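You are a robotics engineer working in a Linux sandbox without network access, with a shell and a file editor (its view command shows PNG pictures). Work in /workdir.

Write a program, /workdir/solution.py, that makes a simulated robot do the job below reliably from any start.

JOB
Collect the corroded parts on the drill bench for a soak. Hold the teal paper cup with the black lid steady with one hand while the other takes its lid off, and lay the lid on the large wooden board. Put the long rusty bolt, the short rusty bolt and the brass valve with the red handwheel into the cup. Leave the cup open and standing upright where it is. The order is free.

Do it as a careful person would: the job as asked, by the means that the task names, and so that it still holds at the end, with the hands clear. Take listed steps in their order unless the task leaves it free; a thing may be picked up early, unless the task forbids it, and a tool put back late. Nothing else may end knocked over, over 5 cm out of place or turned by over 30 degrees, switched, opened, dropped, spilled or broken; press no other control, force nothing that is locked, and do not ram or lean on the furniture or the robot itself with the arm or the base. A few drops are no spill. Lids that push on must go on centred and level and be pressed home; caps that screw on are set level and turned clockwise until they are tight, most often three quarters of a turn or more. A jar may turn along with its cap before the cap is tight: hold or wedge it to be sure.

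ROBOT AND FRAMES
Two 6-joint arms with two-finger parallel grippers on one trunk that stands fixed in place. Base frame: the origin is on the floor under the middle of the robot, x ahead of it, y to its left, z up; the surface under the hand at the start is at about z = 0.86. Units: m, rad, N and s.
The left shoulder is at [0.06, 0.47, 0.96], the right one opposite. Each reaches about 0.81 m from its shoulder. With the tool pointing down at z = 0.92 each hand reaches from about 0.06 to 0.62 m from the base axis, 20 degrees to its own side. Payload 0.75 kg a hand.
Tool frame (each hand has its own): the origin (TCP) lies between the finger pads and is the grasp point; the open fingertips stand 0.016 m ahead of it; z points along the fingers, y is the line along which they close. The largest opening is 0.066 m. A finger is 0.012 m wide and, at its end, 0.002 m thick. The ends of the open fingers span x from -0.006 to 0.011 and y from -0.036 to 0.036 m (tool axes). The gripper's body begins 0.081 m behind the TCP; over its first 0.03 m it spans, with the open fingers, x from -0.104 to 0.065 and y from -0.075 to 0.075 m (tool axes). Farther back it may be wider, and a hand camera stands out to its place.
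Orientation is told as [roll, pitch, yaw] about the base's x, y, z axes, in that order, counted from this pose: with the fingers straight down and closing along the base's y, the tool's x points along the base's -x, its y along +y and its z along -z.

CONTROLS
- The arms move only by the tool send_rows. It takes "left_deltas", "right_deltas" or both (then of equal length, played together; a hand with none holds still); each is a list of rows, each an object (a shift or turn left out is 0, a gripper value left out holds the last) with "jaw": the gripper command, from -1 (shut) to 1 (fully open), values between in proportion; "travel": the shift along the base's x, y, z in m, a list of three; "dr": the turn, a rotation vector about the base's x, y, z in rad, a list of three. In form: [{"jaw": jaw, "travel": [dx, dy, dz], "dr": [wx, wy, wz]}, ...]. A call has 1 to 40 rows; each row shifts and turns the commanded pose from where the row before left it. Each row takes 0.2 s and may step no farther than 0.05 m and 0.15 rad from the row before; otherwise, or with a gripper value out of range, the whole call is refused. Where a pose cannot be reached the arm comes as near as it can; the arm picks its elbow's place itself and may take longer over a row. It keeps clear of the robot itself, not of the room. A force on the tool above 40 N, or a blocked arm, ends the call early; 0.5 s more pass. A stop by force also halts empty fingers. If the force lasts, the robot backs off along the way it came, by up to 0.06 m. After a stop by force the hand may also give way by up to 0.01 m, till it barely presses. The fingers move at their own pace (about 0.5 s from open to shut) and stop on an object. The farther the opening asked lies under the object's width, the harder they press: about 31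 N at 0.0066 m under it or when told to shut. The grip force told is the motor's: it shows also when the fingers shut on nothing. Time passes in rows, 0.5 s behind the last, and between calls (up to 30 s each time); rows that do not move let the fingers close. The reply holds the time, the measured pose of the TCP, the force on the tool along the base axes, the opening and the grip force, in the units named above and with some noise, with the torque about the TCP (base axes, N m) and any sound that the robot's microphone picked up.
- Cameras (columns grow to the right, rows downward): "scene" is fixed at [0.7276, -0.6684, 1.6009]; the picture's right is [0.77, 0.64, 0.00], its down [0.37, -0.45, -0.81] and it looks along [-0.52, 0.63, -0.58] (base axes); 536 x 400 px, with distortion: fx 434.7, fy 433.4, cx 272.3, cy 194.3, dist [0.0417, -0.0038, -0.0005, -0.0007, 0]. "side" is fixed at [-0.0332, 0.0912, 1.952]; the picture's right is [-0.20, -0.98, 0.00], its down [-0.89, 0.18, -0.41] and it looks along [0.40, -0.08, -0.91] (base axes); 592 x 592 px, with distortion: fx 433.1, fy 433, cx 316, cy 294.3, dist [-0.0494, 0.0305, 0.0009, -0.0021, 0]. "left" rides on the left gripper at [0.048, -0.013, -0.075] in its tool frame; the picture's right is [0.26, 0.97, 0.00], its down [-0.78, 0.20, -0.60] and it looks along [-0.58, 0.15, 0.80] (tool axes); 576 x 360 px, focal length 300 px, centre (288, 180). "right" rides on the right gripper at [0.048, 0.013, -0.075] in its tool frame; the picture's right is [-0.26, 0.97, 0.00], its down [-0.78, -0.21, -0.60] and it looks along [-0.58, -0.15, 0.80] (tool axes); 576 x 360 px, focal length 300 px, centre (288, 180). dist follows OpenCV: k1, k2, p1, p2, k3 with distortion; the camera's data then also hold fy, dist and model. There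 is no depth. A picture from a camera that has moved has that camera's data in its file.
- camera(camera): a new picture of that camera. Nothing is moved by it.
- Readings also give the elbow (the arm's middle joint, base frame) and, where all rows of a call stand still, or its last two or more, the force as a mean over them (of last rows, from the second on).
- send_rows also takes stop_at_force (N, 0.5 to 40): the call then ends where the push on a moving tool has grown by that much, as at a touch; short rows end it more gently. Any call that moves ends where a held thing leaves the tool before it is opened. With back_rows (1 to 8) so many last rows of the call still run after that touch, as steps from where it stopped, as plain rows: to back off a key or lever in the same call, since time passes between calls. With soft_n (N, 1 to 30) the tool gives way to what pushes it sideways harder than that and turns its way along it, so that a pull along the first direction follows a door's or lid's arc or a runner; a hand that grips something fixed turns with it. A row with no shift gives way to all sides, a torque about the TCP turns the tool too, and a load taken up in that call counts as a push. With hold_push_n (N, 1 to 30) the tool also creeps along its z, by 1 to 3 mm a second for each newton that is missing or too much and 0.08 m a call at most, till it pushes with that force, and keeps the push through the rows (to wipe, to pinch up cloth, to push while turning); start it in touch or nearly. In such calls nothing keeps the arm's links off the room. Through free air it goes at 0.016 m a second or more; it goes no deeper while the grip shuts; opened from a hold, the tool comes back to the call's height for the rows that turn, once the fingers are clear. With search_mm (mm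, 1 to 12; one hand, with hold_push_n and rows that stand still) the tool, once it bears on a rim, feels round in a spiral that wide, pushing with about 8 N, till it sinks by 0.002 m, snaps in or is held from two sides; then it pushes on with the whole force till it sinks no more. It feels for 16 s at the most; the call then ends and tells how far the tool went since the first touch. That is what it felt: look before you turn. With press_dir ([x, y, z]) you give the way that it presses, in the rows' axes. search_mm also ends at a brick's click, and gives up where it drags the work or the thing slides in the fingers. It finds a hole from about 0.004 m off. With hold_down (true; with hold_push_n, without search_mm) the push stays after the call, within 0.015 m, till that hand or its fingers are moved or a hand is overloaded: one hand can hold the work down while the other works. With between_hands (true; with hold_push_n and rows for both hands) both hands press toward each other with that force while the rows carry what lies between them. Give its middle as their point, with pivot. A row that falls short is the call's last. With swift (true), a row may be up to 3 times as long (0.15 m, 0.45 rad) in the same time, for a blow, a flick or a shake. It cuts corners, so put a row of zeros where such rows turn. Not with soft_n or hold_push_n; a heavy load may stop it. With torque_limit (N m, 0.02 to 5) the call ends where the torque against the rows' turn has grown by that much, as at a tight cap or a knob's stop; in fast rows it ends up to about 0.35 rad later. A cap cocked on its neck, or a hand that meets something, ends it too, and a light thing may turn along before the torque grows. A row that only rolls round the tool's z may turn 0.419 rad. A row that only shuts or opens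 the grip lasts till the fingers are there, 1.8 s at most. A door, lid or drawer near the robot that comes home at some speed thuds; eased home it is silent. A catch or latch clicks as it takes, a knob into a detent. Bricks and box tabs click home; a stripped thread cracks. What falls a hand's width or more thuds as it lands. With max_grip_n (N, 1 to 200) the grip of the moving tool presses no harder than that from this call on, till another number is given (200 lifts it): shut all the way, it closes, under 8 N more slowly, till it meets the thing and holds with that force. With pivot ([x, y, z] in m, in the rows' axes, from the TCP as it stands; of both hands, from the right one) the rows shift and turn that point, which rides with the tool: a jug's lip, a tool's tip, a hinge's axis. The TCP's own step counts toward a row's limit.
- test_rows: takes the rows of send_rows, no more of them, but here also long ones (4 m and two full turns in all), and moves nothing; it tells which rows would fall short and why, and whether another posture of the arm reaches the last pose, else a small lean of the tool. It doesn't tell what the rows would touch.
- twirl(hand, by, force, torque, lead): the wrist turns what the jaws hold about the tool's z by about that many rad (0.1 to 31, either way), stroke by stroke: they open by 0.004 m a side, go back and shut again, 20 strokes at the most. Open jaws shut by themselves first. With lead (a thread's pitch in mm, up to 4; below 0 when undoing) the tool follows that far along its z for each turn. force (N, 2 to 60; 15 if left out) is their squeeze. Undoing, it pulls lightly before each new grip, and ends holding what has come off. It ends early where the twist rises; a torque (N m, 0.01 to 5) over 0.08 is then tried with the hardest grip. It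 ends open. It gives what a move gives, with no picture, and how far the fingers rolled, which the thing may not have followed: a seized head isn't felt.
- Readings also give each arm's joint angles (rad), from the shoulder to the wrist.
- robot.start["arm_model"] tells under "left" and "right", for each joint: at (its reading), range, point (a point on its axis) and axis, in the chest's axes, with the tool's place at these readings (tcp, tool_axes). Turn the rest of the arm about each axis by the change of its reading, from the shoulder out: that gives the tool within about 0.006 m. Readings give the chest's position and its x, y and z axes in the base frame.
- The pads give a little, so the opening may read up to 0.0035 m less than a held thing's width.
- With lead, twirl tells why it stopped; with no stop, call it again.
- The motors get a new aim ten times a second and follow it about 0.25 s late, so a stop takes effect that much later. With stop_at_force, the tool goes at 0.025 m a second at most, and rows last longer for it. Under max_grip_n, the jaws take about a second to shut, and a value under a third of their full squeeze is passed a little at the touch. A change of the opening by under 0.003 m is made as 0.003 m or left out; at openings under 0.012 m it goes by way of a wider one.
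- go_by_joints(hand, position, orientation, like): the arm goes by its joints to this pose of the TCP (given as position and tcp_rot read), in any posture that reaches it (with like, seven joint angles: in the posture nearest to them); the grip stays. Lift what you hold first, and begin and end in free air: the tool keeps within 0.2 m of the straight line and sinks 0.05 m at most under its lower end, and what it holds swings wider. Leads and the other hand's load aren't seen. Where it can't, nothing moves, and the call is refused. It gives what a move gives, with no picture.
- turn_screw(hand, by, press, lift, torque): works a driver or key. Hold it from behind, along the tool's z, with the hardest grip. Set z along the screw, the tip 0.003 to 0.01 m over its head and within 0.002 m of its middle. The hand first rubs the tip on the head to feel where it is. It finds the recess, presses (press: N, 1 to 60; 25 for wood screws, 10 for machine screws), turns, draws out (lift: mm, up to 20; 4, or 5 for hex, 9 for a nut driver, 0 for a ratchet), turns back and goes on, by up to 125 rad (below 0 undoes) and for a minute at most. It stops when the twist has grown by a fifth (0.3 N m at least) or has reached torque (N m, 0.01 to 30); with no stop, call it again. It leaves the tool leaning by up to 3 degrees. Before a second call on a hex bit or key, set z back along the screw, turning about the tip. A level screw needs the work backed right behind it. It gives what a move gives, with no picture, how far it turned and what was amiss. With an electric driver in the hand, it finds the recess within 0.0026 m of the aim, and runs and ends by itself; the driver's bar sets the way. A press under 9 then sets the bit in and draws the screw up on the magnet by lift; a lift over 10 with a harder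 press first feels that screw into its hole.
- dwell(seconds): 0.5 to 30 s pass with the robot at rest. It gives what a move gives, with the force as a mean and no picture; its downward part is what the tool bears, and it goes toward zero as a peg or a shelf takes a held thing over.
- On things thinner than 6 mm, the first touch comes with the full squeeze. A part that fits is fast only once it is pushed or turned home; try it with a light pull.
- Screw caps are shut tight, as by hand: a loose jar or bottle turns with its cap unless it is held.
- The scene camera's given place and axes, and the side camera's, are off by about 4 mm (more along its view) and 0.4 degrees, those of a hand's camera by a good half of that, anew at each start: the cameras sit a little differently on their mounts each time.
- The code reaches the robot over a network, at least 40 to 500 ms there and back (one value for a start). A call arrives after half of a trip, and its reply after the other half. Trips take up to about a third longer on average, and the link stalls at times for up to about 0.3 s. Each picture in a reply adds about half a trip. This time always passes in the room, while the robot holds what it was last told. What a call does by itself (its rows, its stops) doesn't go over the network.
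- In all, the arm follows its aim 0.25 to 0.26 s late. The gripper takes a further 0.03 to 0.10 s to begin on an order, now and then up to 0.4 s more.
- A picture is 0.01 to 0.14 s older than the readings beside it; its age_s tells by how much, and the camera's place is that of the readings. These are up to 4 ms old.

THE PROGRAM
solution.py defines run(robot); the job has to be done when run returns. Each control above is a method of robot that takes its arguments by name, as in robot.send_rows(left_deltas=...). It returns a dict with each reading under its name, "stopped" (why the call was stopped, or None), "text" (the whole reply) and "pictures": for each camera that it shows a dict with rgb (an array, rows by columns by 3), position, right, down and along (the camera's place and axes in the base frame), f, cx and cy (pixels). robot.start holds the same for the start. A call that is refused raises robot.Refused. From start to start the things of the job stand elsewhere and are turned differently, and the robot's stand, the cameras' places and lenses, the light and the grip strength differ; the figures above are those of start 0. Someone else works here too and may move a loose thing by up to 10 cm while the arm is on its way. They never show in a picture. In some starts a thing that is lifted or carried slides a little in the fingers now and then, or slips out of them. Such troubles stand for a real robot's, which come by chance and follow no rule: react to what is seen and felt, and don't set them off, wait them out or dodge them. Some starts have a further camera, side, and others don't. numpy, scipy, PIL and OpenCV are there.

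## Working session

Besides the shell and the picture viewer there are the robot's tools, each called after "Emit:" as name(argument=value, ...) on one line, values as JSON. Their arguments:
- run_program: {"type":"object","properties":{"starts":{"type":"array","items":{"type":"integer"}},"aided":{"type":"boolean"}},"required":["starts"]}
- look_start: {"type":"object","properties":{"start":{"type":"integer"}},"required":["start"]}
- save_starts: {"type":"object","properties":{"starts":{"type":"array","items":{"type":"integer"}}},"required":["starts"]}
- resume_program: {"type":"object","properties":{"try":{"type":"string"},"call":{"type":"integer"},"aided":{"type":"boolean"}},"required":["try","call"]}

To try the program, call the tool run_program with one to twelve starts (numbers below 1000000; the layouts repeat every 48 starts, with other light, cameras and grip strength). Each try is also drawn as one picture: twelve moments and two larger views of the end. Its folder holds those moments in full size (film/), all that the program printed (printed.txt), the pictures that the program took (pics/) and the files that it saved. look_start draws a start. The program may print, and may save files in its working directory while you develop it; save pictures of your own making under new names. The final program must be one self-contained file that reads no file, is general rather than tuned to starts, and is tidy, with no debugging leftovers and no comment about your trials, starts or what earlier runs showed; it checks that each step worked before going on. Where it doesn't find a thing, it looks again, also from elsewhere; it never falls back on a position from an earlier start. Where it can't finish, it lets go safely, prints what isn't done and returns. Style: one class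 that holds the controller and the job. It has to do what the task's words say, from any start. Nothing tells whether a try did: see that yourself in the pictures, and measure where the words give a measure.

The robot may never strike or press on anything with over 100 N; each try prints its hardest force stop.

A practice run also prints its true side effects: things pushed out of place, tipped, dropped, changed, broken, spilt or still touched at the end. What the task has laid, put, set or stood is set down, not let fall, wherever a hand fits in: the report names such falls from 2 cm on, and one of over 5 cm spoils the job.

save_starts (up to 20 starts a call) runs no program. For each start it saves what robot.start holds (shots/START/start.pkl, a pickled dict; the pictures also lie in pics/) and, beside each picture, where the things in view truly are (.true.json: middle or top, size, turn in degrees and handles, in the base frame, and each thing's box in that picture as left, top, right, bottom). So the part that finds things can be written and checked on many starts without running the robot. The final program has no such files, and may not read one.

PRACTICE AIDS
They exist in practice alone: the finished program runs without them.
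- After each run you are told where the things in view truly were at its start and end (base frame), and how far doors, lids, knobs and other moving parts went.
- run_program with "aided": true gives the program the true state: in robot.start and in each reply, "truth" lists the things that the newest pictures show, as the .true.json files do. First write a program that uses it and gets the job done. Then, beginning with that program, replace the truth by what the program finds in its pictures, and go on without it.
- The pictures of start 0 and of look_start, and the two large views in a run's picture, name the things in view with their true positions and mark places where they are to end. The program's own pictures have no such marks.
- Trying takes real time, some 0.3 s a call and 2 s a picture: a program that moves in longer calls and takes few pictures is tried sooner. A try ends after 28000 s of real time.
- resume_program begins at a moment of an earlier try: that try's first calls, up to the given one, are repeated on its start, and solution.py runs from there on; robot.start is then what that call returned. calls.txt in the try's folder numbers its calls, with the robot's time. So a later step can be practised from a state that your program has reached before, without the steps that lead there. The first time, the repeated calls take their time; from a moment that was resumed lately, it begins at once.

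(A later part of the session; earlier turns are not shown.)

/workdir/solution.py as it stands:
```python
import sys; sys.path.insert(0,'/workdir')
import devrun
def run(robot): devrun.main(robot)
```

```bash
cd /workdir && python -c "import devrun" && cat src/a_geometry.py
```

```text
"""Takes the lid off the paper cup, lays it on the board and puts the corroded parts into the cup.

The left hand holds the cup and the right hand does the rest. Both arms are first calibrated by
looking at the cup; from then on every pose is a true pose in the base frame (m, rad, N).
"""
import re
from contextlib import suppress
from functools import reduce
from itertools import chain, islice, product
from operator import attrgetter
from types import SimpleNamespace

import cv2
import numpy as np
from scipy.ndimage import map_coordinates
from scipy.optimize import least_squares
from scipy.spatial import cKDTree
from scipy.spatial.transform import Rotation

# ---------------------------------------------------------------------------------- the robot

UP = np.array([0.0, 0.0, 1.0])
SIDE = {"left": 1, "right": -1}
OTHER = {"left": "right", "right": "left"}
SHOULDER = {hand: np.array([0.06, 0.47 * side, 0.96]) for hand, side in SIDE.items()}
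UPPER_ARM, FOREARM, HAND = np.array([0.05955, 0.0, 0.3]), 0.3, 0.1998
# The joints stay inside their ranges and the elbow bent: a stretched arm misreads the force on its tool.
JOINT_LOW = np.array([-2.95, -1.71, 0.58, -2.95, -1.73, -2.95])
JOINT_HIGH = np.array([2.95, 1.12, 2.9, 2.95, 2.1, 2.95])
BENT = 0.95                             # with a straighter elbow the arm moves slowly
JOINT_SWEEP = np.array([0.6, 0.6, 0.45, 0.15, 0.2, 0.12])    # m that the hand moves for a rad
REST = np.array([0.0, -0.7, 1.7, 0.0, 1.9, 0.0])
TOOL_DOWN = np.diag([-1.0, 1.0, -1.0])
WIDE, TIP = 0.066, 0.016                # the full opening; the fingertips' lead on the TCP

# The right hand's camera in the tool frame (columns: right, down, along); the left is its mirror.
CAMERA_PLACE = np.array([0.0476, 0.0127, -0.0747])
CAMERA_AXES = np.array([[-0.256, -0.7758, -0.5767], [0.9667, -0.2054, -0.1528], [0.0, -0.5966, 0.8025]])
# Four edges of the open fingers in that camera: both ends (column, row, tool y) and the outer side.
FINGER_EDGES = (((175.3, 143.0, -0.0385), (116.9, 174.3, -0.044), 1),
                ((196.9, 175.2, -0.0345), (179.8, 259.6, -0.0355), -1),
                ((405.5, 88.4, 0.0385), (490.5, 94.6, 0.044), -1),
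                ((395.1, 135.8, 0.0345), (442.2, 224.3, 0.0355), 1))
# Sections of a finger (z, x from, x to, thickness) and the outline of the gripper's body.
FINGER = ((TIP, -0.006, 0.006, 0.003), (-0.002, -0.009, 0.01, 0.007),
          (-0.02, -0.0125, 0.0145, 0.012), (-0.05, -0.02, 0.023, 0.022))
GRIPPER = np.array([(x, y, z) for z, xs, ys in (
    (-0.081, (-0.025, 0.03), (-0.072, -0.036, 0.0, 0.036, 0.072)),
    (-0.125, (-0.025, 0.03), (-0.072, 0.072)),
    (-0.078, (0.063,), (-0.02, 0.0, 0.02)),
    (-0.105, (-0.104, -0.06), (-0.022, 0.0, 0.022)),
    (-0.14, (-0.12, -0.06, 0.05), (-0.025, 0.025))) for x in xs for y in ys])

# The estimate: for each arm its joint offsets and its camera's shift and turn; then the cup.
ARM_STATE = {"left": slice(0, 12), "right": slice(12, 24)}
CUP_STATE = slice(24, 29)
ARM_DOUBT = [0.02, 0.008, 0.005, 0.06, 0.04, 0.06, 0.0015, 0.0015, 0.003, 0.004, 0.004, 0.004]

# --------------------------------------------------------------------------------- the things

TABLE = 0.86
BENCH_COLOUR = (212, 184, 151)
CELL = 0.004                            # the step of the bench's map
MAP = np.stack(np.broadcast_arrays(np.arange(0.2, 0.88, CELL)[:, None], np.arange(-0.7, 1.0, CELL), TABLE), -1)
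# A cup's pose is the middle of the teal wall's foot and the lean of its axis: x, y, z, ax, ay.
CUP_FOOT, CUP_RADIUS, CUP_FLARE, CUP_WALL = TABLE + 0.0025, 0.0305, 0.0838, 0.155
CUP_GRIP, CUP_SQUASH = 14, 0.11         # the force that the cup is held with, and how it flattens it
CUP_GRIP_HEIGHT = TABLE + 0.028
CUP_LEAD = 0.015                        # how far the held cup's axis lies ahead of the TCP
CUP_RIM, LID_RADIUS, LID_TOP, LID_HEIGHT = 0.1595, 0.046, 0.041, 0.017
LID_DIP, LID_LEAD = 0.21, 0.045         # the fingers' dip under the lid; its middle's lead on the TCP
LID_JUT = 0.024                         # how far the loose lid is drawn over the rim
# The printed dots: five rows of twelve, every second row staggered, with a wider gap at the seam.
DOT_ROWS, DOT_RADIUS, DOT_FLARE = np.array([0.0168, 0.0371, 0.1059, 0.1262, 0.1465]), 0.03145, 0.0864
DOT_ANGLES = 0.5066 * (np.arange(12) + np.arange(5)[:, None] % 2 / 2)
# The parts, in the order in which they go in. Each lies along its x, a bolt's head foremost.
#   grip: how far from its middle it is gripped       lead: how far ahead of the TCP, at least
#   held: the openings at which it is held            wide: the opening to take and to release it with
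#   spot: its place in the cup, x toward the wheel    rolls: the turns about its length at which it can rest
#   balls: its shape as (x, y, z, radius)             drums: its shape as (axis, from, to, radius, whether reddish)
PARTS = {"valve": SimpleNamespace(
    grip=0.0205, lead=0.0075, wide=0.052, held=(0.022, 0.04), rolls=[0, 1.44, np.pi], spot=np.zeros(3),
    balls=np.array([(-0.022, 0, 0, 0.0155), (-0.008, 0, 0, 0.013), (0.008, 0, 0, 0.013), (0.022, 0, 0, 0.0155),
                    (0, 0, 0.017, 0.011)]
                   + [(0.0175 * np.cos(a), 0.0175 * np.sin(a), 0.038, 0.003) for a in np.arange(16) * np.pi / 8]),
    drums=[(0, -0.035, -0.022, 0.016, False), (0, 0.022, 0.035, 0.016, False), (0, -0.03, 0.03, 0.012, False),
           (2, 0.0, 0.022, 0.011, False), (2, 0.035, 0.041, 0.02, True)])}
PARTS.update({name: SimpleNamespace(
    grip=0.005, lead=0.003, wide=0.034, held=(0.006, 0.024), rolls=[0], spot=np.array([0.005, 0.02 * side, 0]),
    balls=np.array([(x, 0, 0, 0.006) for x in np.linspace(0.005 - half, half - 0.011, count)]
                   + [(half - 0.007, 0, 0.001, 0.0095)]),
    drums=[(0, -half, half, 0.006, True), (0, half - 0.008, half, 0.0103, True)])
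    for name, half, count, side in (("long bolt", 0.054, 16, 1), ("short bolt", 0.039, 11, -1))})
BOARD_TOP, BOARD_SIZE = TABLE + 0.03, np.array([0.26, 0.15])
# The drill press as boxes about its spindle: base, table, vise, vise screw, chuck, head, feed lever.
DRILL = np.array([[-0.12, -0.095, TABLE, 0.2, 0.095, 0.897], [-0.085, -0.085, 1.025, 0.085, 0.085, 1.05],
                  [-0.08, -0.04, 1.0, 0.2, 0.04, 1.09], [-0.148, -0.032, 1.038, -0.08, 0.032, 1.102],
                  [-0.03, -0.03, 1.09, 0.2, 0.03, 1.3], [-0.08, -0.08, 1.27, 0.3, 0.08, 1.6],
                  [-0.092, -0.12, 1.19, 0.15, -0.08, 1.44]])
DRILL_PLACES = np.array(list(product(np.arange(0.52, 0.67, 0.01), np.arange(0.2, 0.9, 0.01), [0])))
DRILL_BACK = 0.3                        # how far its spindle stands behind the bench's front edge
CLUTTER = np.array([[0.2, -1, TABLE, 1, 1, TABLE + 0.06]])   # the layer in which loose things may lie
SEARCH_SPOTS = np.array(list(product((0.08, 0.22, 0.36), (-0.1, -0.3, 0.1, -0.48, 0.28))))    # from that edge
# The wall, the robot's mast and the bases of its arms.
ROOM = np.array([[0.86, -2, 0, 2, 2, 3], [-1, -0.12, 0, 0.0, 0.12, 3],
                 [-0.04, 0.37, 0, 0.14, 0.57, 1.0], [-0.04, -0.57, 0, 0.14, -0.37, 1.0]])


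# ------------------------------------------------------------------------------------ geometry

def norm(vector):
    return np.linalg.norm(vector, axis=-1)


def unit(vector):
    return vector / (norm(vector)[..., None] + 1e-12)


def turn(rotation_vector):
    return cv2.Rodrigues(np.array(rotation_vector, float))[0]


def turn_between(first, second):
    return Rotation.from_matrix(second @ first.T).as_rotvec()


def about_z(angle):
    c, s = np.cos(angle), np.sin(angle)
    return np.array([[c, -s, 0], [s, c, 0], [0, 0, 1]])


def about_y(angle):
    c, s = np.cos(angle), np.sin(angle)
    return np.array([[c, 0, s], [0, 1, 0], [-s, 0, c]])


def level(heading):
    """The level unit vector(s) of a heading."""
    return np.stack([np.cos(heading), np.sin(heading), np.zeros_like(heading)], -1)


def heading_of(vector):
    return np.arctan2(vector[1], vector[0])


def tool_axes(heading, dip, roll=0.0):
    """Fingers along the heading, dipping; at roll 0 they close level and the camera is below."""
    return about_z(heading) @ about_y(dip + np.pi / 2) @ about_z(roll)


def slope(function, at, step=1e-5):
    """The Jacobian of a function, by differences."""
    value = function(at)
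    return np.stack([(function(at + step * e) - value) / step for e in np.eye(len(at))], -1)


def forward(hand, q):
    """The TCP, the tool's axes and the elbow at the joint angles q."""
    base = about_z(q[0])
    elbow = SHOULDER[hand] + base @ about_y(q[1]) @ UPPER_ARM
    forearm = base @ about_y(q[1] + q[2])
    axes = forearm @ about_z(q[3]) @ about_y(q[4]) @ about_z(q[5])
    return elbow + FOREARM * forearm[:, 2] + HAND * axes[:, 2], axes, elbow


def inverse(hand, place, axes):
    """The joint angles of a pose, for each of the wrist's two postures that is within range."""
    wrist = place - HAND * axes[:, 2] - SHOULDER[hand]
    upper, crook = norm(UPPER_ARM), np.arctan2(UPPER_ARM[0], UPPER_ARM[2])
    cosine = (wrist @ wrist - upper ** 2 - FOREARM ** 2) / (2 * upper * FOREARM)
    if abs(cosine) > 1:
        return []
    bend = np.arccos(cosine)
    lean = (np.arctan2(norm(wrist[:2]), wrist[2]) - crook
            - np.arctan2(FOREARM * np.sin(bend), upper + FOREARM * cosine))
    arm = [heading_of(wrist), lean, bend + crook]
    m = (about_z(arm[0]) @ about_y(arm[1] + arm[2])).T @ axes
    both = [np.array(arm + [np.arctan2(s * m[1, 2], s * m[0, 2]), s * np.arccos(np.clip(m[2, 2], -1, 1)),
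                            np.arctan2(s * m[2, 1], -s * m[2, 0])]) for s in (1, -1)]
    return [q for q in both if np.all((q > JOINT_LOW) & (q < JOINT_HIGH))]


def straight(hand, q, place, axes, step=0.02, jump=0.4):
    """The joint path along a straight line from q to a pose, or None if the arm can't follow it."""
    start, start_axes, _ = forward(hand, q)
    twist = turn_between(start_axes, axes)
    count = int(max(norm(place - start) / step, norm(twist) / (5 * step))) + 1
    path = []
    for share in np.arange(1, count + 1) / count:
        near = [p for p in inverse(hand, start + share * (place - start), turn(share * twist) @ start_axes)
                if np.abs(p - q).max() < jump]
        if not near:
            return None
        q = near[0]
        path.append(q)
    return path


def joint_signs(hand):
    return np.array([-SIDE[hand], 1, 1, -SIDE[hand], 1, -SIDE[hand]])


def joint_play(hand, q):
    """By how much each motor's aim must lead the joint to move it down, and to move it up."""
    place, axes, _ = forward(hand, q)
    reach = norm((place - HAND * axes[:, 2] - SHOULDER[hand])[:2])
    return (np.array([-0.002, -0.095 * reach, -0.011, -0.003, -0.002, -0.003]),
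            np.array([0.002, -0.012 * reach, 0.002, 0.003, 0.002, 0.003]))


def finger_points(opening, side):
    return np.array([(x, side * (opening / 2 + y), z) for z, *xs, thick in FINGER for x in xs for y in (0, thick)])


def camera_mount(hand):
    mirror = np.diag([1, -SIDE[hand], 1])
    return mirror @ CAMERA_PLACE, mirror @ CAMERA_AXES @ np.diag([-SIDE[hand], 1, 1])


def camera_pose(hand, read_q, errors):
    """Where a hand's camera truly is, given the joint readings and that arm's estimated errors."""
    place, axes, _ = forward(hand, read_q + errors[:6])
    seat, seat_axes = camera_mount(hand)
    return place + axes @ (seat + seat_axes @ errors[6:9]), axes @ seat_axes @ turn(errors[9:])


def arm_balls(hand, q, opening, load=None):
    """The arm as balls (x, y, z, radius), with those of a load that are given in the tool frame."""
    place, axes, elbow = forward(hand, q)
    tool = np.vstack([finger_points(opening, 1), finger_points(opening, -1), GRIPPER])
    tool = np.c_[tool, np.zeros(len(tool))]
    if load is not None:
        tool = np.vstack([tool, load])
    wrist = place - HAND * axes[:, 2]
    links = np.vstack([np.linspace(elbow, wrist, 7), np.linspace(SHOULDER[hand], elbow, 5)[2:-1],
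                       wrist + np.outer([0.045, 0.09], axes[:, 2])])
    return np.vstack([np.c_[place + tool[:, :3] @ axes.T, tool[:, 3]], np.c_[links, np.full(len(links), 0.04)]])


def gap_to_boxes(balls, boxes):
    """The least gap between balls and upright boxes (low corner, high corner)."""
    if not len(boxes):
        return np.inf
    out = np.maximum(boxes[:, :3] - balls[:, None, :3], balls[:, None, :3] - boxes[:, 3:])
    return ((norm(np.maximum(out, 0)) + np.minimum(out.max(-1), 0)).min(1) - balls[:, 3]).min()


def gap_to_balls(balls, others):
    if not len(others):
        return np.inf
    return (norm(balls[:, None, :3] - others[:, :3]) - balls[:, None, 3] - others[:, 3]).min()


def least_circle(points, radii):
    """The middle and radius of the least level circle about these balls."""
    outline = points[:, None, :2] + radii[:, None, None] * level(np.arange(12) * np.pi / 6)[:, :2]
    middle, radius = cv2.minEnclosingCircle(np.float32(1000 * outline.reshape(-1, 2)))
    return np.r_[middle, 0] / 1000, radius / 1000


def cup_axes(cup):
    axis = unit(np.array([cup[3], cup[4], 1.0]))
    first = unit(np.cross([0, 1, 0], axis))
    return np.c_[first, np.cross(axis, first), axis]


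def cup_frame(cup, squash):
    """The cup's axes as a grip flattens them; the squash is its direction, as long as its share."""
    return (np.eye(3) - np.outer(squash, unit(squash))) @ cup_axes(cup)


def on_cup(cup, angle, height, radius=None, squash=0 * UP):
    """Points of the cup's wall, or at another radius about its axis."""
    radius = CUP_RADIUS + CUP_FLARE * height if radius is None else radius
    local = np.stack(np.broadcast_arrays(radius * np.cos(angle), radius * np.sin(angle), height), -1)
    return cup[:3] + local @ cup_frame(cup, squash).T


def gap_to_cup(balls, cup, height):
    local = (balls[:, :3] - cup[:3]) @ cup_axes(cup)
    aside = norm(local[:, :2]) - np.minimum(CUP_RADIUS + 0.1 * local[:, 2], LID_RADIUS)
    above = local[:, 2] - height
    inside = np.minimum(np.maximum(aside, above), 0)
    return (np.hypot(np.maximum(aside, 0), np.maximum(above, 0)) + inside - balls[:, 3]).min()


def cup_balls(cup):
    heights = np.linspace(0.03, CUP_RIM - 0.01, 5)
    return np.c_[on_cup(cup, 0, heights, 0), CUP_RADIUS + 0.004 + CUP_FLARE * heights]


def lid_balls(middle, axes):
    """The lid as a ring of balls in the plane of the first two axes."""
    return np.c_[middle + 0.035 * level(np.arange(10) * np.pi / 5) @ axes.T, np.full(10, 0.013)]


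def part_pose(part):
    """The origin and axes of a part that rests on its support, rolled about its length."""
    balls, axes = PARTS[part.name].balls, about_z(part.heading) @ turn([part.roll, 0, 0])
    return np.r_[part.place, part.support - (balls[:, :3] @ axes[2] - balls[:, 3]).min()], axes


def placed_balls(name, origin, axes):
    balls = PARTS[name].balls
    return np.c_[origin + balls[:, :3] @ axes.T, balls[:, 3]]


def part_balls(part):
    return placed_balls(part.name, *part_pose(part))


def in_tool(balls, place, axes):
    return np.c_[(balls[:, :3] - place) @ axes, balls[:, 3]]
```

```bash
cd /workdir && for d in runs/072_* runs/071_* runs/066_start145 runs/066_start146; do echo "$d sol:$(stat -c %y $d/solution.py | cut -c12-19) prep:$(stat -c %y $d/prep.pkl | cut -c12-19) log:$(stat -c %y $d/log.txt | cut -c12-19) pics:$(ls $d/pics | wc -l) first:$(stat -c %y $d/pics/$(ls $d/pics | head -1) | cut -c12-19) $(tail -1 $d/log.txt | cut -c1-60)"; done; nproc
```

```text
runs/072_start156 sol:10:24:40 prep:10:27:57 log:11:04:16 pics:88 first:00:00:00 304   597 END [] cpu87 cup[437,125,941]y75t0 lid[548,-49,898
runs/072_start157 sol:10:23:36 prep:10:26:28 log:10:34:11 pics:66 first:00:00:00 160   258  <pick(right,valve) {end=0.00 roll=0.00 tilt=0.50 
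runs/072_start158 sol:10:22:37 prep:10:25:44 log:11:00:18 pics:102 first:00:00:00 298   512 END [] cpu95 cup[322,169,941]y-47t0 lid[531,131,89
runs/072_start159 sol:10:23:37 prep:10:26:48 log:10:34:01 pics:62 first:00:00:00 175   257  <free_from_part() True from 174 cup[403,127,941]y
runs/072_start160 sol:10:24:41 prep:10:27:39 log:10:33:56 pics:64 first:00:00:00 168   229  <free_from_part() True from 167 cup[342,48,941]y7
runs/072_start161 sol:10:22:37 prep:10:28:06 log:11:01:31 pics:142 first:00:00:00 413   611 END [] cpu101 cup[526,317,941]y131t0 lid[560,-62,8
runs/072_start162 sol:10:22:35 prep:10:25:35 log:10:56:09 pics:80 first:00:00:00 245   418 END [] cpu89 cup[383,-11,941]y168t0 lid[596,-42,89
runs/072_start163 sol:10:22:35 prep:10:25:31 log:10:55:01 pics:80 first:00:00:00 245   405 END [] cpu88 cup[332,42,941]y95t0 lid[603,6,898]y7
runs/072_start164 sol:10:23:39 prep:10:26:09 log:10:33:53 pics:64 first:00:00:00 180   250 <collect(valve) True from 147 cup[459,122,941]y-3t
runs/072_start165 sol:10:23:37 prep:10:26:28 log:10:55:37 pics:80 first:00:00:00 240   377 END [] cpu88 cup[461,118,941]y144t0 lid[597,-94,89
runs/072_start166 sol:10:24:43 prep:10:27:39 log:10:50:00 pics:58 first:00:00:00 151   235   hover valve 3 dip 14.0 q [55. 51. 20.] F 12.0
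runs/072_start167 sol:10:24:36 prep:10:27:53 log:10:58:03 pics:82 first:00:00:00 254   439 END [] cpu87 cup[440,79,941]y-92t0 lid[605,-101,89
runs/071_start145 sol:09:56:07 prep:09:59:21 log:10:13:34 pics:82 first:00:00:00 255   421 END [] cpu27 cup[299,210,941]y80t0 lid[513,136,898
runs/071_start148 sol:09:57:03 prep:10:00:18 log:10:18:01 pics:94 first:00:00:00 324   561 END [] cpu28 cup[476,146,941]y-113t0 lid[597,-102,
runs/071_start150 sol:09:56:07 prep:09:59:16 log:10:17:37 pics:92 first:00:00:00 301   521 END [] cpu31 cup[386,193,941]y80t0 lid[600,-10,898
runs/071_start152 sol:09:56:06 prep:09:59:18 log:10:14:08 pics:102 first:00:00:00 305   425 END [] cpu35 cup[336,149,941]y71t0 lid[553,-53,898
runs/071_start155 sol:09:56:06 prep:09:58:51 log:10:09:29 pics:90 first:00:00:00 258   355 END [] cpu28 cup[397,173,941]y60t0 lid[635,23,898]
runs/066_start145 sol:07:56:04 prep:07:59:39 log:08:07:28 pics:68 first:00:00:00 188   298  <free_from_part() True from 175 cup[295,207,941]y
runs/066_start146 sol:07:57:01 prep:07:59:57 log:08:07:26 pics:68 first:00:00:00 187   267  <free_from_part() True from 186 cup[342,56,941]y1
2
```

```bash
cd /workdir && cat src/d_controller.py
```

```text
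class SoakJob:
    """The controller of both arms, and the job."""

    def __init__(self, robot):
        self.robot = robot
        self.reading = robot.start
        self.cameras = [name for name in robot.start["pictures"] if name not in SIDE]
        self.state = np.zeros(29)
        self.doubt = np.diag(np.square(2 * ARM_DOUBT + [0.03, 0.03, 0.0005, 0.001, 0.001]))
        self.aim = {hand: self.read_joints(hand) for hand in SIDE}
        self.load = {hand: None for hand in SIDE}
        self.colours = {}
        self.views = []
        self.drill = None                       # the least and the greatest place that it may have
        self.edge = 0.0                         # the x of the bench's front edge
        self.wood_votes = np.zeros(MAP.shape[:2])
        self.wood = self.wood_votes - 1         # how far each cell of the map lies inside the wood
        self.board = None                       # the same for the board alone
        self.parts = {}                         # those that have been found on the bench
        self.traces = []                        # places where there may be more
        self.wanted = list(PARTS)               # those that aren't in the cup yet
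        self.grip = None                        # that of the part that a hand is busy with
        self.missed = []                        # the grips that have failed
        self.wheel = 0.0                        # the heading of the valve's wheel in the cup
        self.cup_height = CUP_RIM + LID_HEIGHT
        self.cup_home = None
        self.cup_turn = 0.0                     # by how much the cup has been turned since
        self.cup_heading = None                 # that of the left hand when it let go of the cup
        self.cup_held = False
        self.lid_loose = False
        self.lid = None                         # where it lies, once it has been laid down

    # ---------------------------------------------------------------------------- the estimate

    @property
    def cup(self):
        return self.state[CUP_STATE].copy()

    def errors(self, hand):
        return self.state[ARM_STATE[hand]]

    def read_joints(self, hand, place=None):
        """The joint readings, steadied by the more exact reading of the TCP's place."""
        q = np.delete(self.reading[f"{hand}_joint angles"], 2) * joint_signs(hand)
        jacobian = slope(lambda angles: forward(hand, angles)[0], q)
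        miss = self.reading[f"{hand}_position"] - forward(hand, q)[0]
        return q + jacobian.T @ np.linalg.solve(jacobian @ jacobian.T + 0.01 * np.eye(3), miss)

    def joints(self, hand):
        return self.read_joints(hand) + self.errors(hand)[:6]

    def pose(self, hand):
        return forward(hand, self.joints(hand))[:2]

    def opening(self, hand):
        return self.reading[f"{hand}_opening"]

    def holds(self, hand):
        return self.opening(hand) > 0.003 and self.reading[f"{hand}_grasp_force"] > 3

    def is_at(self, hand, place, within):
        return norm(self.pose(hand)[0] - place) < within

    def balls(self, hand):
        return arm_balls(hand, self.joints(hand), self.opening(hand), self.load[hand])

    def learn(self, expected, measured, noise, gate=30.0):
        """An iterated Kalman update; a measurement that contradicts the estimate is turned down."""
        state = self.state
        for _ in range(3):
            jacobian = slope(expected, state)
            miss = measured - expected(state) + jacobian @ (state - self.state)
            weight = np.linalg.inv(jacobian @ self.doubt @ jacobian.T + noise)
            gain = self.doubt @ jacobian.T @ weight
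            state = self.state + gain @ miss
        if miss @ weight @ miss > gate:
            return False
        self.state, self.doubt = state, self.doubt - gain @ jacobian @ self.doubt
        self.doubt = (self.doubt + self.doubt.T) / 2
        return True

    def doubt_cup(self, shift=0.1, lean=0.0):
        self.doubt[CUP_STATE, CUP_STATE] += np.diag(np.square([shift, shift, 0.03 * lean, lean, lean]))

    # --------------------------------------------------------------------------------- looking

    def look(self, camera, picture=None):
        view = make_view(picture or self.call("camera", camera=camera)["pictures"][camera])
        if camera in SIDE:
            seat, seat_axes = camera_mount(camera)
            axes, q = view.axes @ seat_axes.T, self.read_joints(camera)
            exact = [p for p in inverse(camera, view.place - axes @ seat, axes) if np.abs(p - q).max() < 0.02]
            view.hand, view.read_q, view.opening = camera, exact[0] if exact else q, self.opening(camera)
            self.place_view(view)
            place, axes = self.pose(camera)
            for side in (1, -1):
                paint_hull(view.hidden, project(view, place + finger_points(view.opening, side) @ axes.T))
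        for hand in SIDE:
            if hand != camera:
                paint_arm(view, self.balls(hand))
        view.hidden = grown(view.hidden, 5).astype(np.uint8)
        view.squash = self.cup_held * CUP_SQUASH * unit(self.pose("left")[1][:, 1] * [1, 1, 0])
        colours = bench_colours(view)
        unclipped = colours[colours.max(1) < 250]
        if len(unclipped) > 400 or camera not in self.colours and len(unclipped) > 20:
            self.colours.setdefault(camera, []).append(np.median(unclipped, 0))
        bench = np.median(self.colours.get(camera, [BENCH_COLOUR]), 0)
        balance(view, bench * (np.median(colours[:, 1]) / bench[1] if len(colours) > 100 else 1))
        self.views.append(view)
        return view

    def place_view(self, view):
        if view.hand:
            view.place, view.axes = camera_pose(view.hand, view.read_q, self.errors(view.hand))

    def sight_cup(self, view, guesses=()):
        """Learns from a hand camera's view of the cup; tells whether it shows the cup at all."""
        def expected(state):
            place, axes = camera_pose(view.hand, view.read_q, state[ARM_STATE[view.hand]])
            change, cup = view.axes @ axes.T, state[CUP_STATE]
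            axis = change @ cup_axes(cup)[:, 2]
            return np.r_[view.place + change @ (cup[:3] - place), axis[:2] / axis[2]]

        outlines = (fit_cup_outline(view, guess, [0.03, 0.03, 0.03, 0.08, 0.08])[0]
                    for guess in [self.cup] + cup_guesses(view))
        for rough in chain(outlines, [self.cup] * self.cup_held, guesses):
            fit = rough is not None and fit_cup_dots(view, rough)
            if not fit:
                continue
            noise = fit[1] + np.diag(np.square([0.0006] * 3 + [0.002] * 2))
            for shift, lean in ((0, 0), (0.1, 0), (0, 0.1)):
                self.doubt_cup(shift, lean)
                if self.learn(expected, fit[0], noise):
                    self.place_view(view)
                    return True
        return False

    def viewpoints(self, hand, target, headings, dips, rolls, distance, low=False):
        """Free arm postures whose camera sees the target between the fingertips, or low in its picture."""
        seat, seat_axes = camera_mount(hand)
        sight = unit(seat_axes @ ([0.1 * -SIDE[hand], 0.25, 1] if low else [0.04 * -SIDE[hand], -0.12, 1]))
        world, outward = self.world(hand), heading_of(target - SHOULDER[hand])
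        found = []
        for heading, dip, roll in product(headings, dips, rolls):
            axes = tool_axes(outward + heading, dip, roll) @ about_y(np.arctan2(-sight[0], sight[2]))
            found += inverse(hand, target - axes @ (seat + distance * sight), axes)
        return [q for q in found if q[2] > 0.75 and abs(q[4]) > 0.2 and self.clearance(hand, q, world) > 0.03]

    # ---------------------------------------------------------------------------- keeping clear

    def world(self, hand, without=(), opening=None):
        """What this hand has to keep clear of; 'without' names what it is meant to touch."""
        other = self.balls(OTHER[hand])
        other[:, 3] = np.maximum(other[:, 3], 0.01)
        balls = [other] + [part_balls(part) for name, part in self.parts.items() if name not in without]
        if self.lid is not None and "lid" not in without:
            balls.append(lid_balls(self.lid + 0.008 * UP, np.eye(3)))
        boxes = [ROOM, DRILL + self.drill] + ([] if "bench" in without else [CLUTTER])
        return SimpleNamespace(boxes=np.vstack(boxes), balls=np.vstack(balls), opening=opening or self.opening(hand),
                               load=None if "load" in without else self.load[hand], without=without, cup=self.cup)

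    def clearance(self, hand, q, world):
        balls = arm_balls(hand, q, world.opening, world.load)
        body = np.vstack([balls[32:32 + len(GRIPPER)], balls[-11:]])
        over_bench, by_cup = (body if name in world.without else balls for name in ("bench", "cup"))
        aside, above = -map_value(self.wood, balls), balls[:, 2] - BOARD_TOP
        to_wood = np.hypot(np.maximum(aside, 0), np.maximum(above, 0)) + np.minimum(np.maximum(aside, above), 0)
        gaps = [(over_bench[:, 2] - over_bench[:, 3]).min() - TABLE, (to_wood - balls[:, 3]).min(),
                gap_to_boxes(np.delete(balls, [-4, -3], 0), world.boxes),
                gap_to_balls(balls, world.balls), gap_to_cup(by_cup, world.cup, self.cup_height)]
        if gap_to_balls(balls[:-11], balls[-11:-5]) < 0 or gap_to_balls(balls[:-11], balls[-4:-2]) < 0:
            gaps.append(-0.01)
        return min(gaps)

    def route(self, hand, goal):
        """Postures that lead to the goal by straight joint moves through free air, or None."""
        start, world = self.joints(hand), self.world(hand)
        ends = [(forward(hand, q)[0], self.clearance(hand, q, world)) for q in (start, goal)]
        known = {}

        def free(first, last):
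            key = first.tobytes() + last.tobytes()
            if key not in known:
                known[key] = all(
                    self.clearance(hand, q, world) > min(0.03, *(
                        gap - 0.004 + 0.15 * norm(forward(hand, q)[0] - place) for place, gap in ends))
                    for q in np.linspace(first, last, 2 + int(norm((last - first) * JOINT_SWEEP) / 0.02)))
            return known[key]

        def near(q):
            lifts = [q + [swing, back, bend, 0, 0, 0] for swing, back, bend in
                     product((0, -0.3, 0.3), (-0.15, -0.35, -0.6), (-0.25, 0, 0.3))]
            return [q] + [p for p in lifts if np.all((p > JOINT_LOW) & (p < JOINT_HIGH))
                          and self.clearance(hand, p, world) > 0.03]

        if free(start, goal):
            return [goal]
        routes = [[start, out, back, goal] for out, back in product(near(start), near(goal))]
        for way in sorted(routes, key=lambda way: norm(np.diff(way, axis=0) * JOINT_SWEEP).sum()):
            if free(way[0], way[1]) and free(way[2], way[3]) and free(way[1], way[2]):
                return [q for before, q in zip(way, way[1:]) if q is not before]
        return None

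    def plan(self, hand, options, world, margin=0.008, keep=4, from_here=False):
        """The best options, each a cost and poses to pass on straight lines, that the arm can follow."""
        start, plans = self.joints(hand), []
        rated = [(option.cost + 0.3 * norm((q - start) * JOINT_SWEEP), q, option)
                 for option in options for q in ([start] if from_here else inverse(hand, *option.poses[0]))]
        for cost, first, option in sorted(rated, key=lambda entry: entry[0]):
            if len(plans) >= keep and cost > sorted(plan.cost for plan in plans)[keep - 1]:
                break
            path = [first]
            for pose in option.poses[0 if from_here else 1:]:
                line = straight(hand, path[-1], *pose)
                if line is None:
                    break
                path += line
            else:
                elbow, wrist = np.abs(path).min(0)[[2, 4]]
                gap = min(self.clearance(hand, q, world) for q in path) if wrist > 0.12 else 0
                if gap > margin:
                    cost += 20 * max(0.025 - gap, 0) + 5 * max(0.35 - wrist, 0) + 4 * max(BENT - elbow, 0)
                    plans.append(SimpleNamespace(**{**vars(option), "cost": cost, "first": first}))
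        return sorted(plans, key=lambda plan: plan.cost)[:keep]

    def begin(self, hand, plans):
        """Brings the arm to the first pose of the best plan that it can get to."""
        return next((plan for plan in plans if self.swing(hand, plan.first)), None)

    # ---------------------------------------------------------------------------------- moving

    def call(self, control, **arguments):
        reply = getattr(self.robot, control)(**arguments)
        self.reading = {**self.reading, **reply}
        if reply["stopped"]:                    # a stop leaves both arms slack where they are
            self.aim = {hand: self.slack_aim(hand) for hand in SIDE}
        for sound in re.findall(r"heard:.*", reply["text"]):
            for word in re.findall(r"pop|snap", sound):
                self.lid_loose = word == "pop"
        return reply

    def slack_aim(self, hand):
        """The motors' aim at which they just bear the arm's weight."""
        return self.read_joints(hand) + np.mean(joint_play(hand, self.joints(hand)), 0)

    def lead(self, hand, lead, before, q):
        """The motors' lead on the joints that takes up their play for the step to q."""
        (down, up), step = joint_play(hand, q), q - before
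        return np.select([step > 4e-4, step < -4e-4], [np.maximum(lead, up), np.minimum(lead, down)], lead)

    def swing(self, hand, goal):
        """Goes to a posture through free air and comes to rest; tells whether it got there."""
        way = self.route(hand, goal)
        if way is None:
            return False
        for stop in way:
            start = self.joints(hand)
            legs = 1 + int(norm((stop - start) * JOINT_SWEEP) / 0.3)
            if not all(self.go_by_joints(hand, q) for q in np.linspace(start, stop, legs + 1)[1:]):
                return False
        self.call("dwell", seconds=0.5)
        return np.abs(self.joints(hand) - goal).max() < 0.15

    def go_by_joints(self, hand, q):
        """One straight move of the joints; by rows if the arm is stretched or the robot finds no way."""
        start = self.joints(hand)
        if min(start[2], q[2]) > BENT:
            with suppress(self.robot.Refused):
                lead = self.lead(hand, np.mean(joint_play(hand, q), 0), start, q)
                return self.set_aim(hand, q - self.errors(hand)[:6] + lead)
        steps = np.abs(q - start) / [0.05, 0.04, 0.05, 0.1, 0.1, 0.12]
        return self.follow(hand, np.linspace(start, q, 2 + int(steps.max()))[1:])

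    def set_aim(self, hand, aim):
        """Lets the robot bring the motors' aim to these joint angles; tells whether it did."""
        place, axes, _ = forward(hand, aim)
        if self.call("go_by_joints", hand=hand, position=place.tolist(),
                     orientation=Rotation.from_matrix(axes @ TOOL_DOWN).as_euler("xyz").tolist(),
                     like=np.insert(aim * joint_signs(hand), 2, 0).tolist())["stopped"]:
            return False
        self.aim[hand] = aim
        return True

    def rest(self, hand):
        return np.abs(self.joints(hand) - REST).max() < 0.15 or self.swing(hand, REST)

    def follow(self, hand, path):
        """Moves along a joint path by rows, going on where one falls short; tells whether it got to its end."""
        for _ in range(3):
            before, offsets, aims = self.joints(hand), self.errors(hand)[:6], []
            down, up = joint_play(hand, before)
            lead = np.clip(self.aim[hand] + offsets - before, 1.5 * down - 0.02, 1.5 * up + 0.02)
            for q in path:
                lead, before = self.lead(hand, lead, before, q), q
                aims.append(q - offsets + lead)
            if self.drive(hand, aims):
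                return True
            if self.reading["stopped"]:
                break
            path = path[min(np.argmin(norm((path - self.joints(hand)) * JOINT_SWEEP)) + 1, len(path) - 1):]
        return False

    def drive(self, hand, aims):
        """Takes the motors' aim through these joint angles."""
        rows = []
        for aim in aims:
            (start, start_axes, _), (place, axes, _) = forward(hand, self.aim[hand]), forward(hand, aim)
            twist = turn_between(start_axes, axes)
            count = 1 + int(max(norm(place - start) / 0.045, norm(twist) / 0.14))
            rows += count * [{"travel": ((place - start) / count).tolist(), "dr": (twist / count).tolist()}]
            self.aim[hand] = aim
        return self.send(hand, rows + [{}])

    def relax(self, hand):
        """Takes off any push that the hand has built up against what it touches."""
        self.drive(hand, [self.slack_aim(hand)])

    def send(self, hand, rows, **options):
        """Sends rows to a hand; tells whether they all ran."""
        for first in range(0, len(rows), 40):
            reply = self.call("send_rows", **{f"{hand}_deltas": rows[first:first + 40]}, **options)
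            if reply["stopped"]:
                return False
            if "out of reach" in reply["text"]:     # the robot has chosen an aim of its own
                self.aim[hand] = self.slack_aim(hand)
                with suppress(self.robot.Refused):
                    self.set_aim(hand, self.aim[hand])
                return False
        return True

    def glide(self, hand, place, axes=None, step=0.02, within=None):
        """Goes on a straight line to a pose, correcting till it is 'within' that of its place."""
        axes = self.pose(hand)[1] if axes is None else axes
        for _ in range(4):
            path = straight(hand, self.joints(hand), place, axes, step, 1.2)
            if path is None or not self.follow(hand, path):
                return False
            if within is None or norm(self.pose(hand)[0] - place) < within:
                break
        return True

    def shift(self, hand, by, step=0.02):
        return self.glide(hand, self.pose(hand)[0] + by, step=step)

    def open(self, hand, opening=WIDE):
        any(self.send(hand, [{"jaw": min(2 * opening / WIDE - 1, 1)}, {}, {}], max_grip_n=200) for _ in range(2))

    def close(self, hand, force=200):
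        """Shuts the fingers with at most this force and tells the opening."""
        any(self.send(hand, [{"jaw": -1}] + 4 * [{}], max_grip_n=force) for _ in range(2))
        for _ in range(6):
            before = self.opening(hand)
            self.send(hand, [{}])
            if abs(self.opening(hand) - before) < 0.0004:
                break
        return self.opening(hand)

    # ----------------------------------------------------------------------------- calibration

    def find_cup(self, views):
        """Sets the cup roughly from any view that shows it."""
        fits = [fit_cup_outline(view, guess, [0.04, 0.04, 0.002, 0.005, 0.005]) + (view,)
                for view in views for guess in cup_guesses(view)]
        fits = [(share + 0.3 * (view is views[0]), cup) for cup, share, view in fits if share > 0.15]
        if fits:
            self.state[CUP_STATE] = [*max(fits, key=lambda fit: fit[0])[1][:2], CUP_FOOT, 0, 0]
            self.doubt_cup()
        return bool(fits)

    def calibrate(self, hand, count):
        """Looks at the cup from the postures that tell most about the arm's joint offsets."""
        def worth(q):
            def expected(state):
                place, axes = camera_pose(hand, q - self.errors(hand)[:6], state[ARM_STATE[hand]])
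                cup = state[CUP_STATE]
                return np.r_[(cup[:3] - place) @ axes / 0.001, cup_axes(cup)[:, 2] @ axes / 0.003]
            jacobian = slope(expected, self.state)
            gain = np.linalg.slogdet(np.eye(6) + jacobian @ self.doubt @ jacobian.T)[1]
            return gain - 2.5 * norm((q - self.joints(hand)) * JOINT_SWEEP)

        sightings, been = 0, []
        for _ in range(2 * count + 2):
            options = []
            for distance in (0.24, 0.32, 0.4):
                if len(options) < 5:
                    options += [q for q in self.viewpoints(hand, self.cup[:3] + 0.085 * UP, (-0.7, -0.35, 0, 0.35, 0.7),
                                                           (0.25, 0.5, 0.75), (-1.5, -0.75, 0, 0.75, 1.5), distance)
                                if all(norm(q - p) > 0.7 for p in been)]
            for q in sorted(options, key=worth, reverse=True)[:8]:
                if self.swing(hand, q):
                    break
            been.append(self.joints(hand))
            sightings += self.sight_cup(self.look(hand))
            if sightings == count:
                return True
        return False

    def calibrate_camera(self, hand):
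        """Learns how the camera sits on its mount from where it sees the open fingers."""
        shifts = np.array([finger_edge_shifts(view) for view in self.views
                           if view.hand == hand and view.opening > WIDE - 0.001])
        for column, row in zip(shifts.T, finger_edge_slopes(hand)):
            seen = column[np.isfinite(column)]
            if len(seen) and np.sum(np.abs(seen - np.median(seen)) < 0.5) >= 2:
                self.learn(lambda state: row[None] @ state[ARM_STATE[hand]][6:], np.median(seen), np.eye(1), gate=16)

    # ------------------------------------------------------------------------ finding the things

    def past_cup(self, view):
        """A copy of a view, placed by the newest estimate, in which the cup counts as hidden."""
        view = SimpleNamespace(**{**vars(view), "hidden": view.hidden.copy(), "edge": self.edge, "cup": self.cup})
        self.place_view(view)
        outline = on_cup(self.cup, np.arange(12)[:, None] * np.pi / 6, np.array([0, self.cup_height]),
                         np.array([CUP_RADIUS, LID_RADIUS]) + 0.008)
        paint_hull(view.hidden, project(view, outline))
        return view

    def find_drill(self):
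        evidence = sum(drill_evidence(self.past_cup(view)) for view in self.views if view.hand != "right")
        places = DRILL_PLACES[evidence > evidence.max() - 0.001]
        self.drill, self.edge = np.r_[places.min(0), places.max(0)], places[:, 0].mean() - DRILL_BACK

    def notice(self, view):
        """Brings the wood's map and the parts' places up to date with a view."""
        view = self.past_cup(view)
        evidence = wood_evidence(view) * (1 if view.hand else 0.6)
        self.wood_votes = np.where(evidence != 0, 0.35 * self.wood_votes + evidence, self.wood_votes)
        wood = opened(closed(self.wood_votes > 0, 0.012), 0.044)
        wood |= self.board is not None and self.board > 0
        self.wood = np.minimum(distances(wood), 1) - np.minimum(distances(~wood), 1)
        for name, part in list(self.parts.items()):
            if view.hand and part.near and in_picture(view, part_pose(part)[0]):
                fit = fit_part(view, [part])
                if fit.found > 0.3 and fit.missed < 0.3 * fit.found:
                    self.parts[name] = fit
                elif fit.missed > max(0.25, fit.found):
                    del self.parts[name]
        names = [name for name in self.wanted if name not in self.parts or view.hand and not self.parts[name].near]
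        for name, fit in find_parts(view, names, self.wood).items():
            if all(gap_to_balls(part_balls(fit), part_balls(part)) > -0.006
                   for other, part in self.parts.items() if other != name and part.near):
                self.parts[name] = fit
        self.traces = find_traces(view, set(names) - set(self.parts), self.wood) + self.traces

    def look_at(self, place, distance=0.32, plumb=False):
        """A view down on a place (on the bench, if no height is given) by a free hand, from a new side."""
        target, options = np.r_[place, TABLE][:3], []
        dips, weight = ((1.25, 1.4, 1.55), 6) if plumb else ((0.9, 1.1, 1.4), 0.7)
        for hand in ("right",) if self.cup_held else SIDE:
            for q in self.viewpoints(hand, target, (-0.6, 0, 0.6), dips, (-2.4, -1.5, 0, 1.5, 2.4), distance, plumb):
                eye = camera_pose(hand, q - self.errors(hand)[:6], self.errors(hand))[0]
                sight = np.c_[np.linspace(eye, target, 12), np.full(12, 0.04)]
                behind_cup = gap_to_cup(sight, self.cup, CUP_RIM) < 0
                stale = any(norm(view.place - eye) < 0.05 for view in self.views[-8:])
                way, slant = norm((q - self.joints(hand)) * JOINT_SWEEP), norm((eye - target)[:2]) / distance
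                options.append((way + behind_cup + stale + 0.4 * (hand == "left") + weight * slant, hand, q))
        for _, hand, q in sorted(options, key=lambda option: option[0])[:6]:
            if self.swing(hand, q):
                view = self.look(hand)
                self.notice(view)
                if hand == "left":
                    self.rest("left")
                return view
        return None

    def survey(self, names, near=None):
        """Looks about till these parts have been seen from close by; tells whether they all were."""
        self.traces = []
        for camera in self.cameras:
            self.notice(self.look(camera))
        spots, visited = ([] if near is None else [near]) + list(SEARCH_SPOTS + [self.edge, 0]), []
        while spots and not all(name in self.parts and self.parts[name].near for name in names):
            rough = [part for part in self.parts.values() if part.name in names and not part.near]
            known = visited + [part.place for part in self.parts.values()]
            traces = [place for place in self.traces if all(norm(place - other) > 0.06 for other in known)]
            visited.append(rough[0].place if rough else traces[0] if traces else spots.pop(0))
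            self.look_at(visited[-1])
            if rough and self.parts[rough[0].name] is rough[0]:
                spots.insert(0, self.parts.pop(rough[0].name).place)
            spots = spots[:30 - len(visited)]
        return all(name in self.parts for name in names)

    def find_board(self):
        """Looks about for the board, and at it from close by."""
        for spot in [None, *(SEARCH_SPOTS[::-1] + [self.edge, 0])]:
            if spot is not None:
                self.look_at(spot, 0.36)
            if self.wood.max() > 0.045:
                self.look_at(MAP[self.wood > self.wood.max() - 0.01].mean(0), 0.36)
                self.board = fit_board(self.wood_votes)
                if self.board is not None:
                    self.wood = np.maximum(self.wood, self.board)
                    return True
        return False

    def board_stays(self):
        """Looks whether the board still lies where it did, and fits it anew if not."""
        for camera in self.cameras + ["right"]:
            self.notice(self.look(camera))
        board = fit_board(self.wood_votes)
        if board is None or np.abs(board - self.board)[self.board > 0].max() < 0.025:
            return True
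        self.board = board
        return False
```

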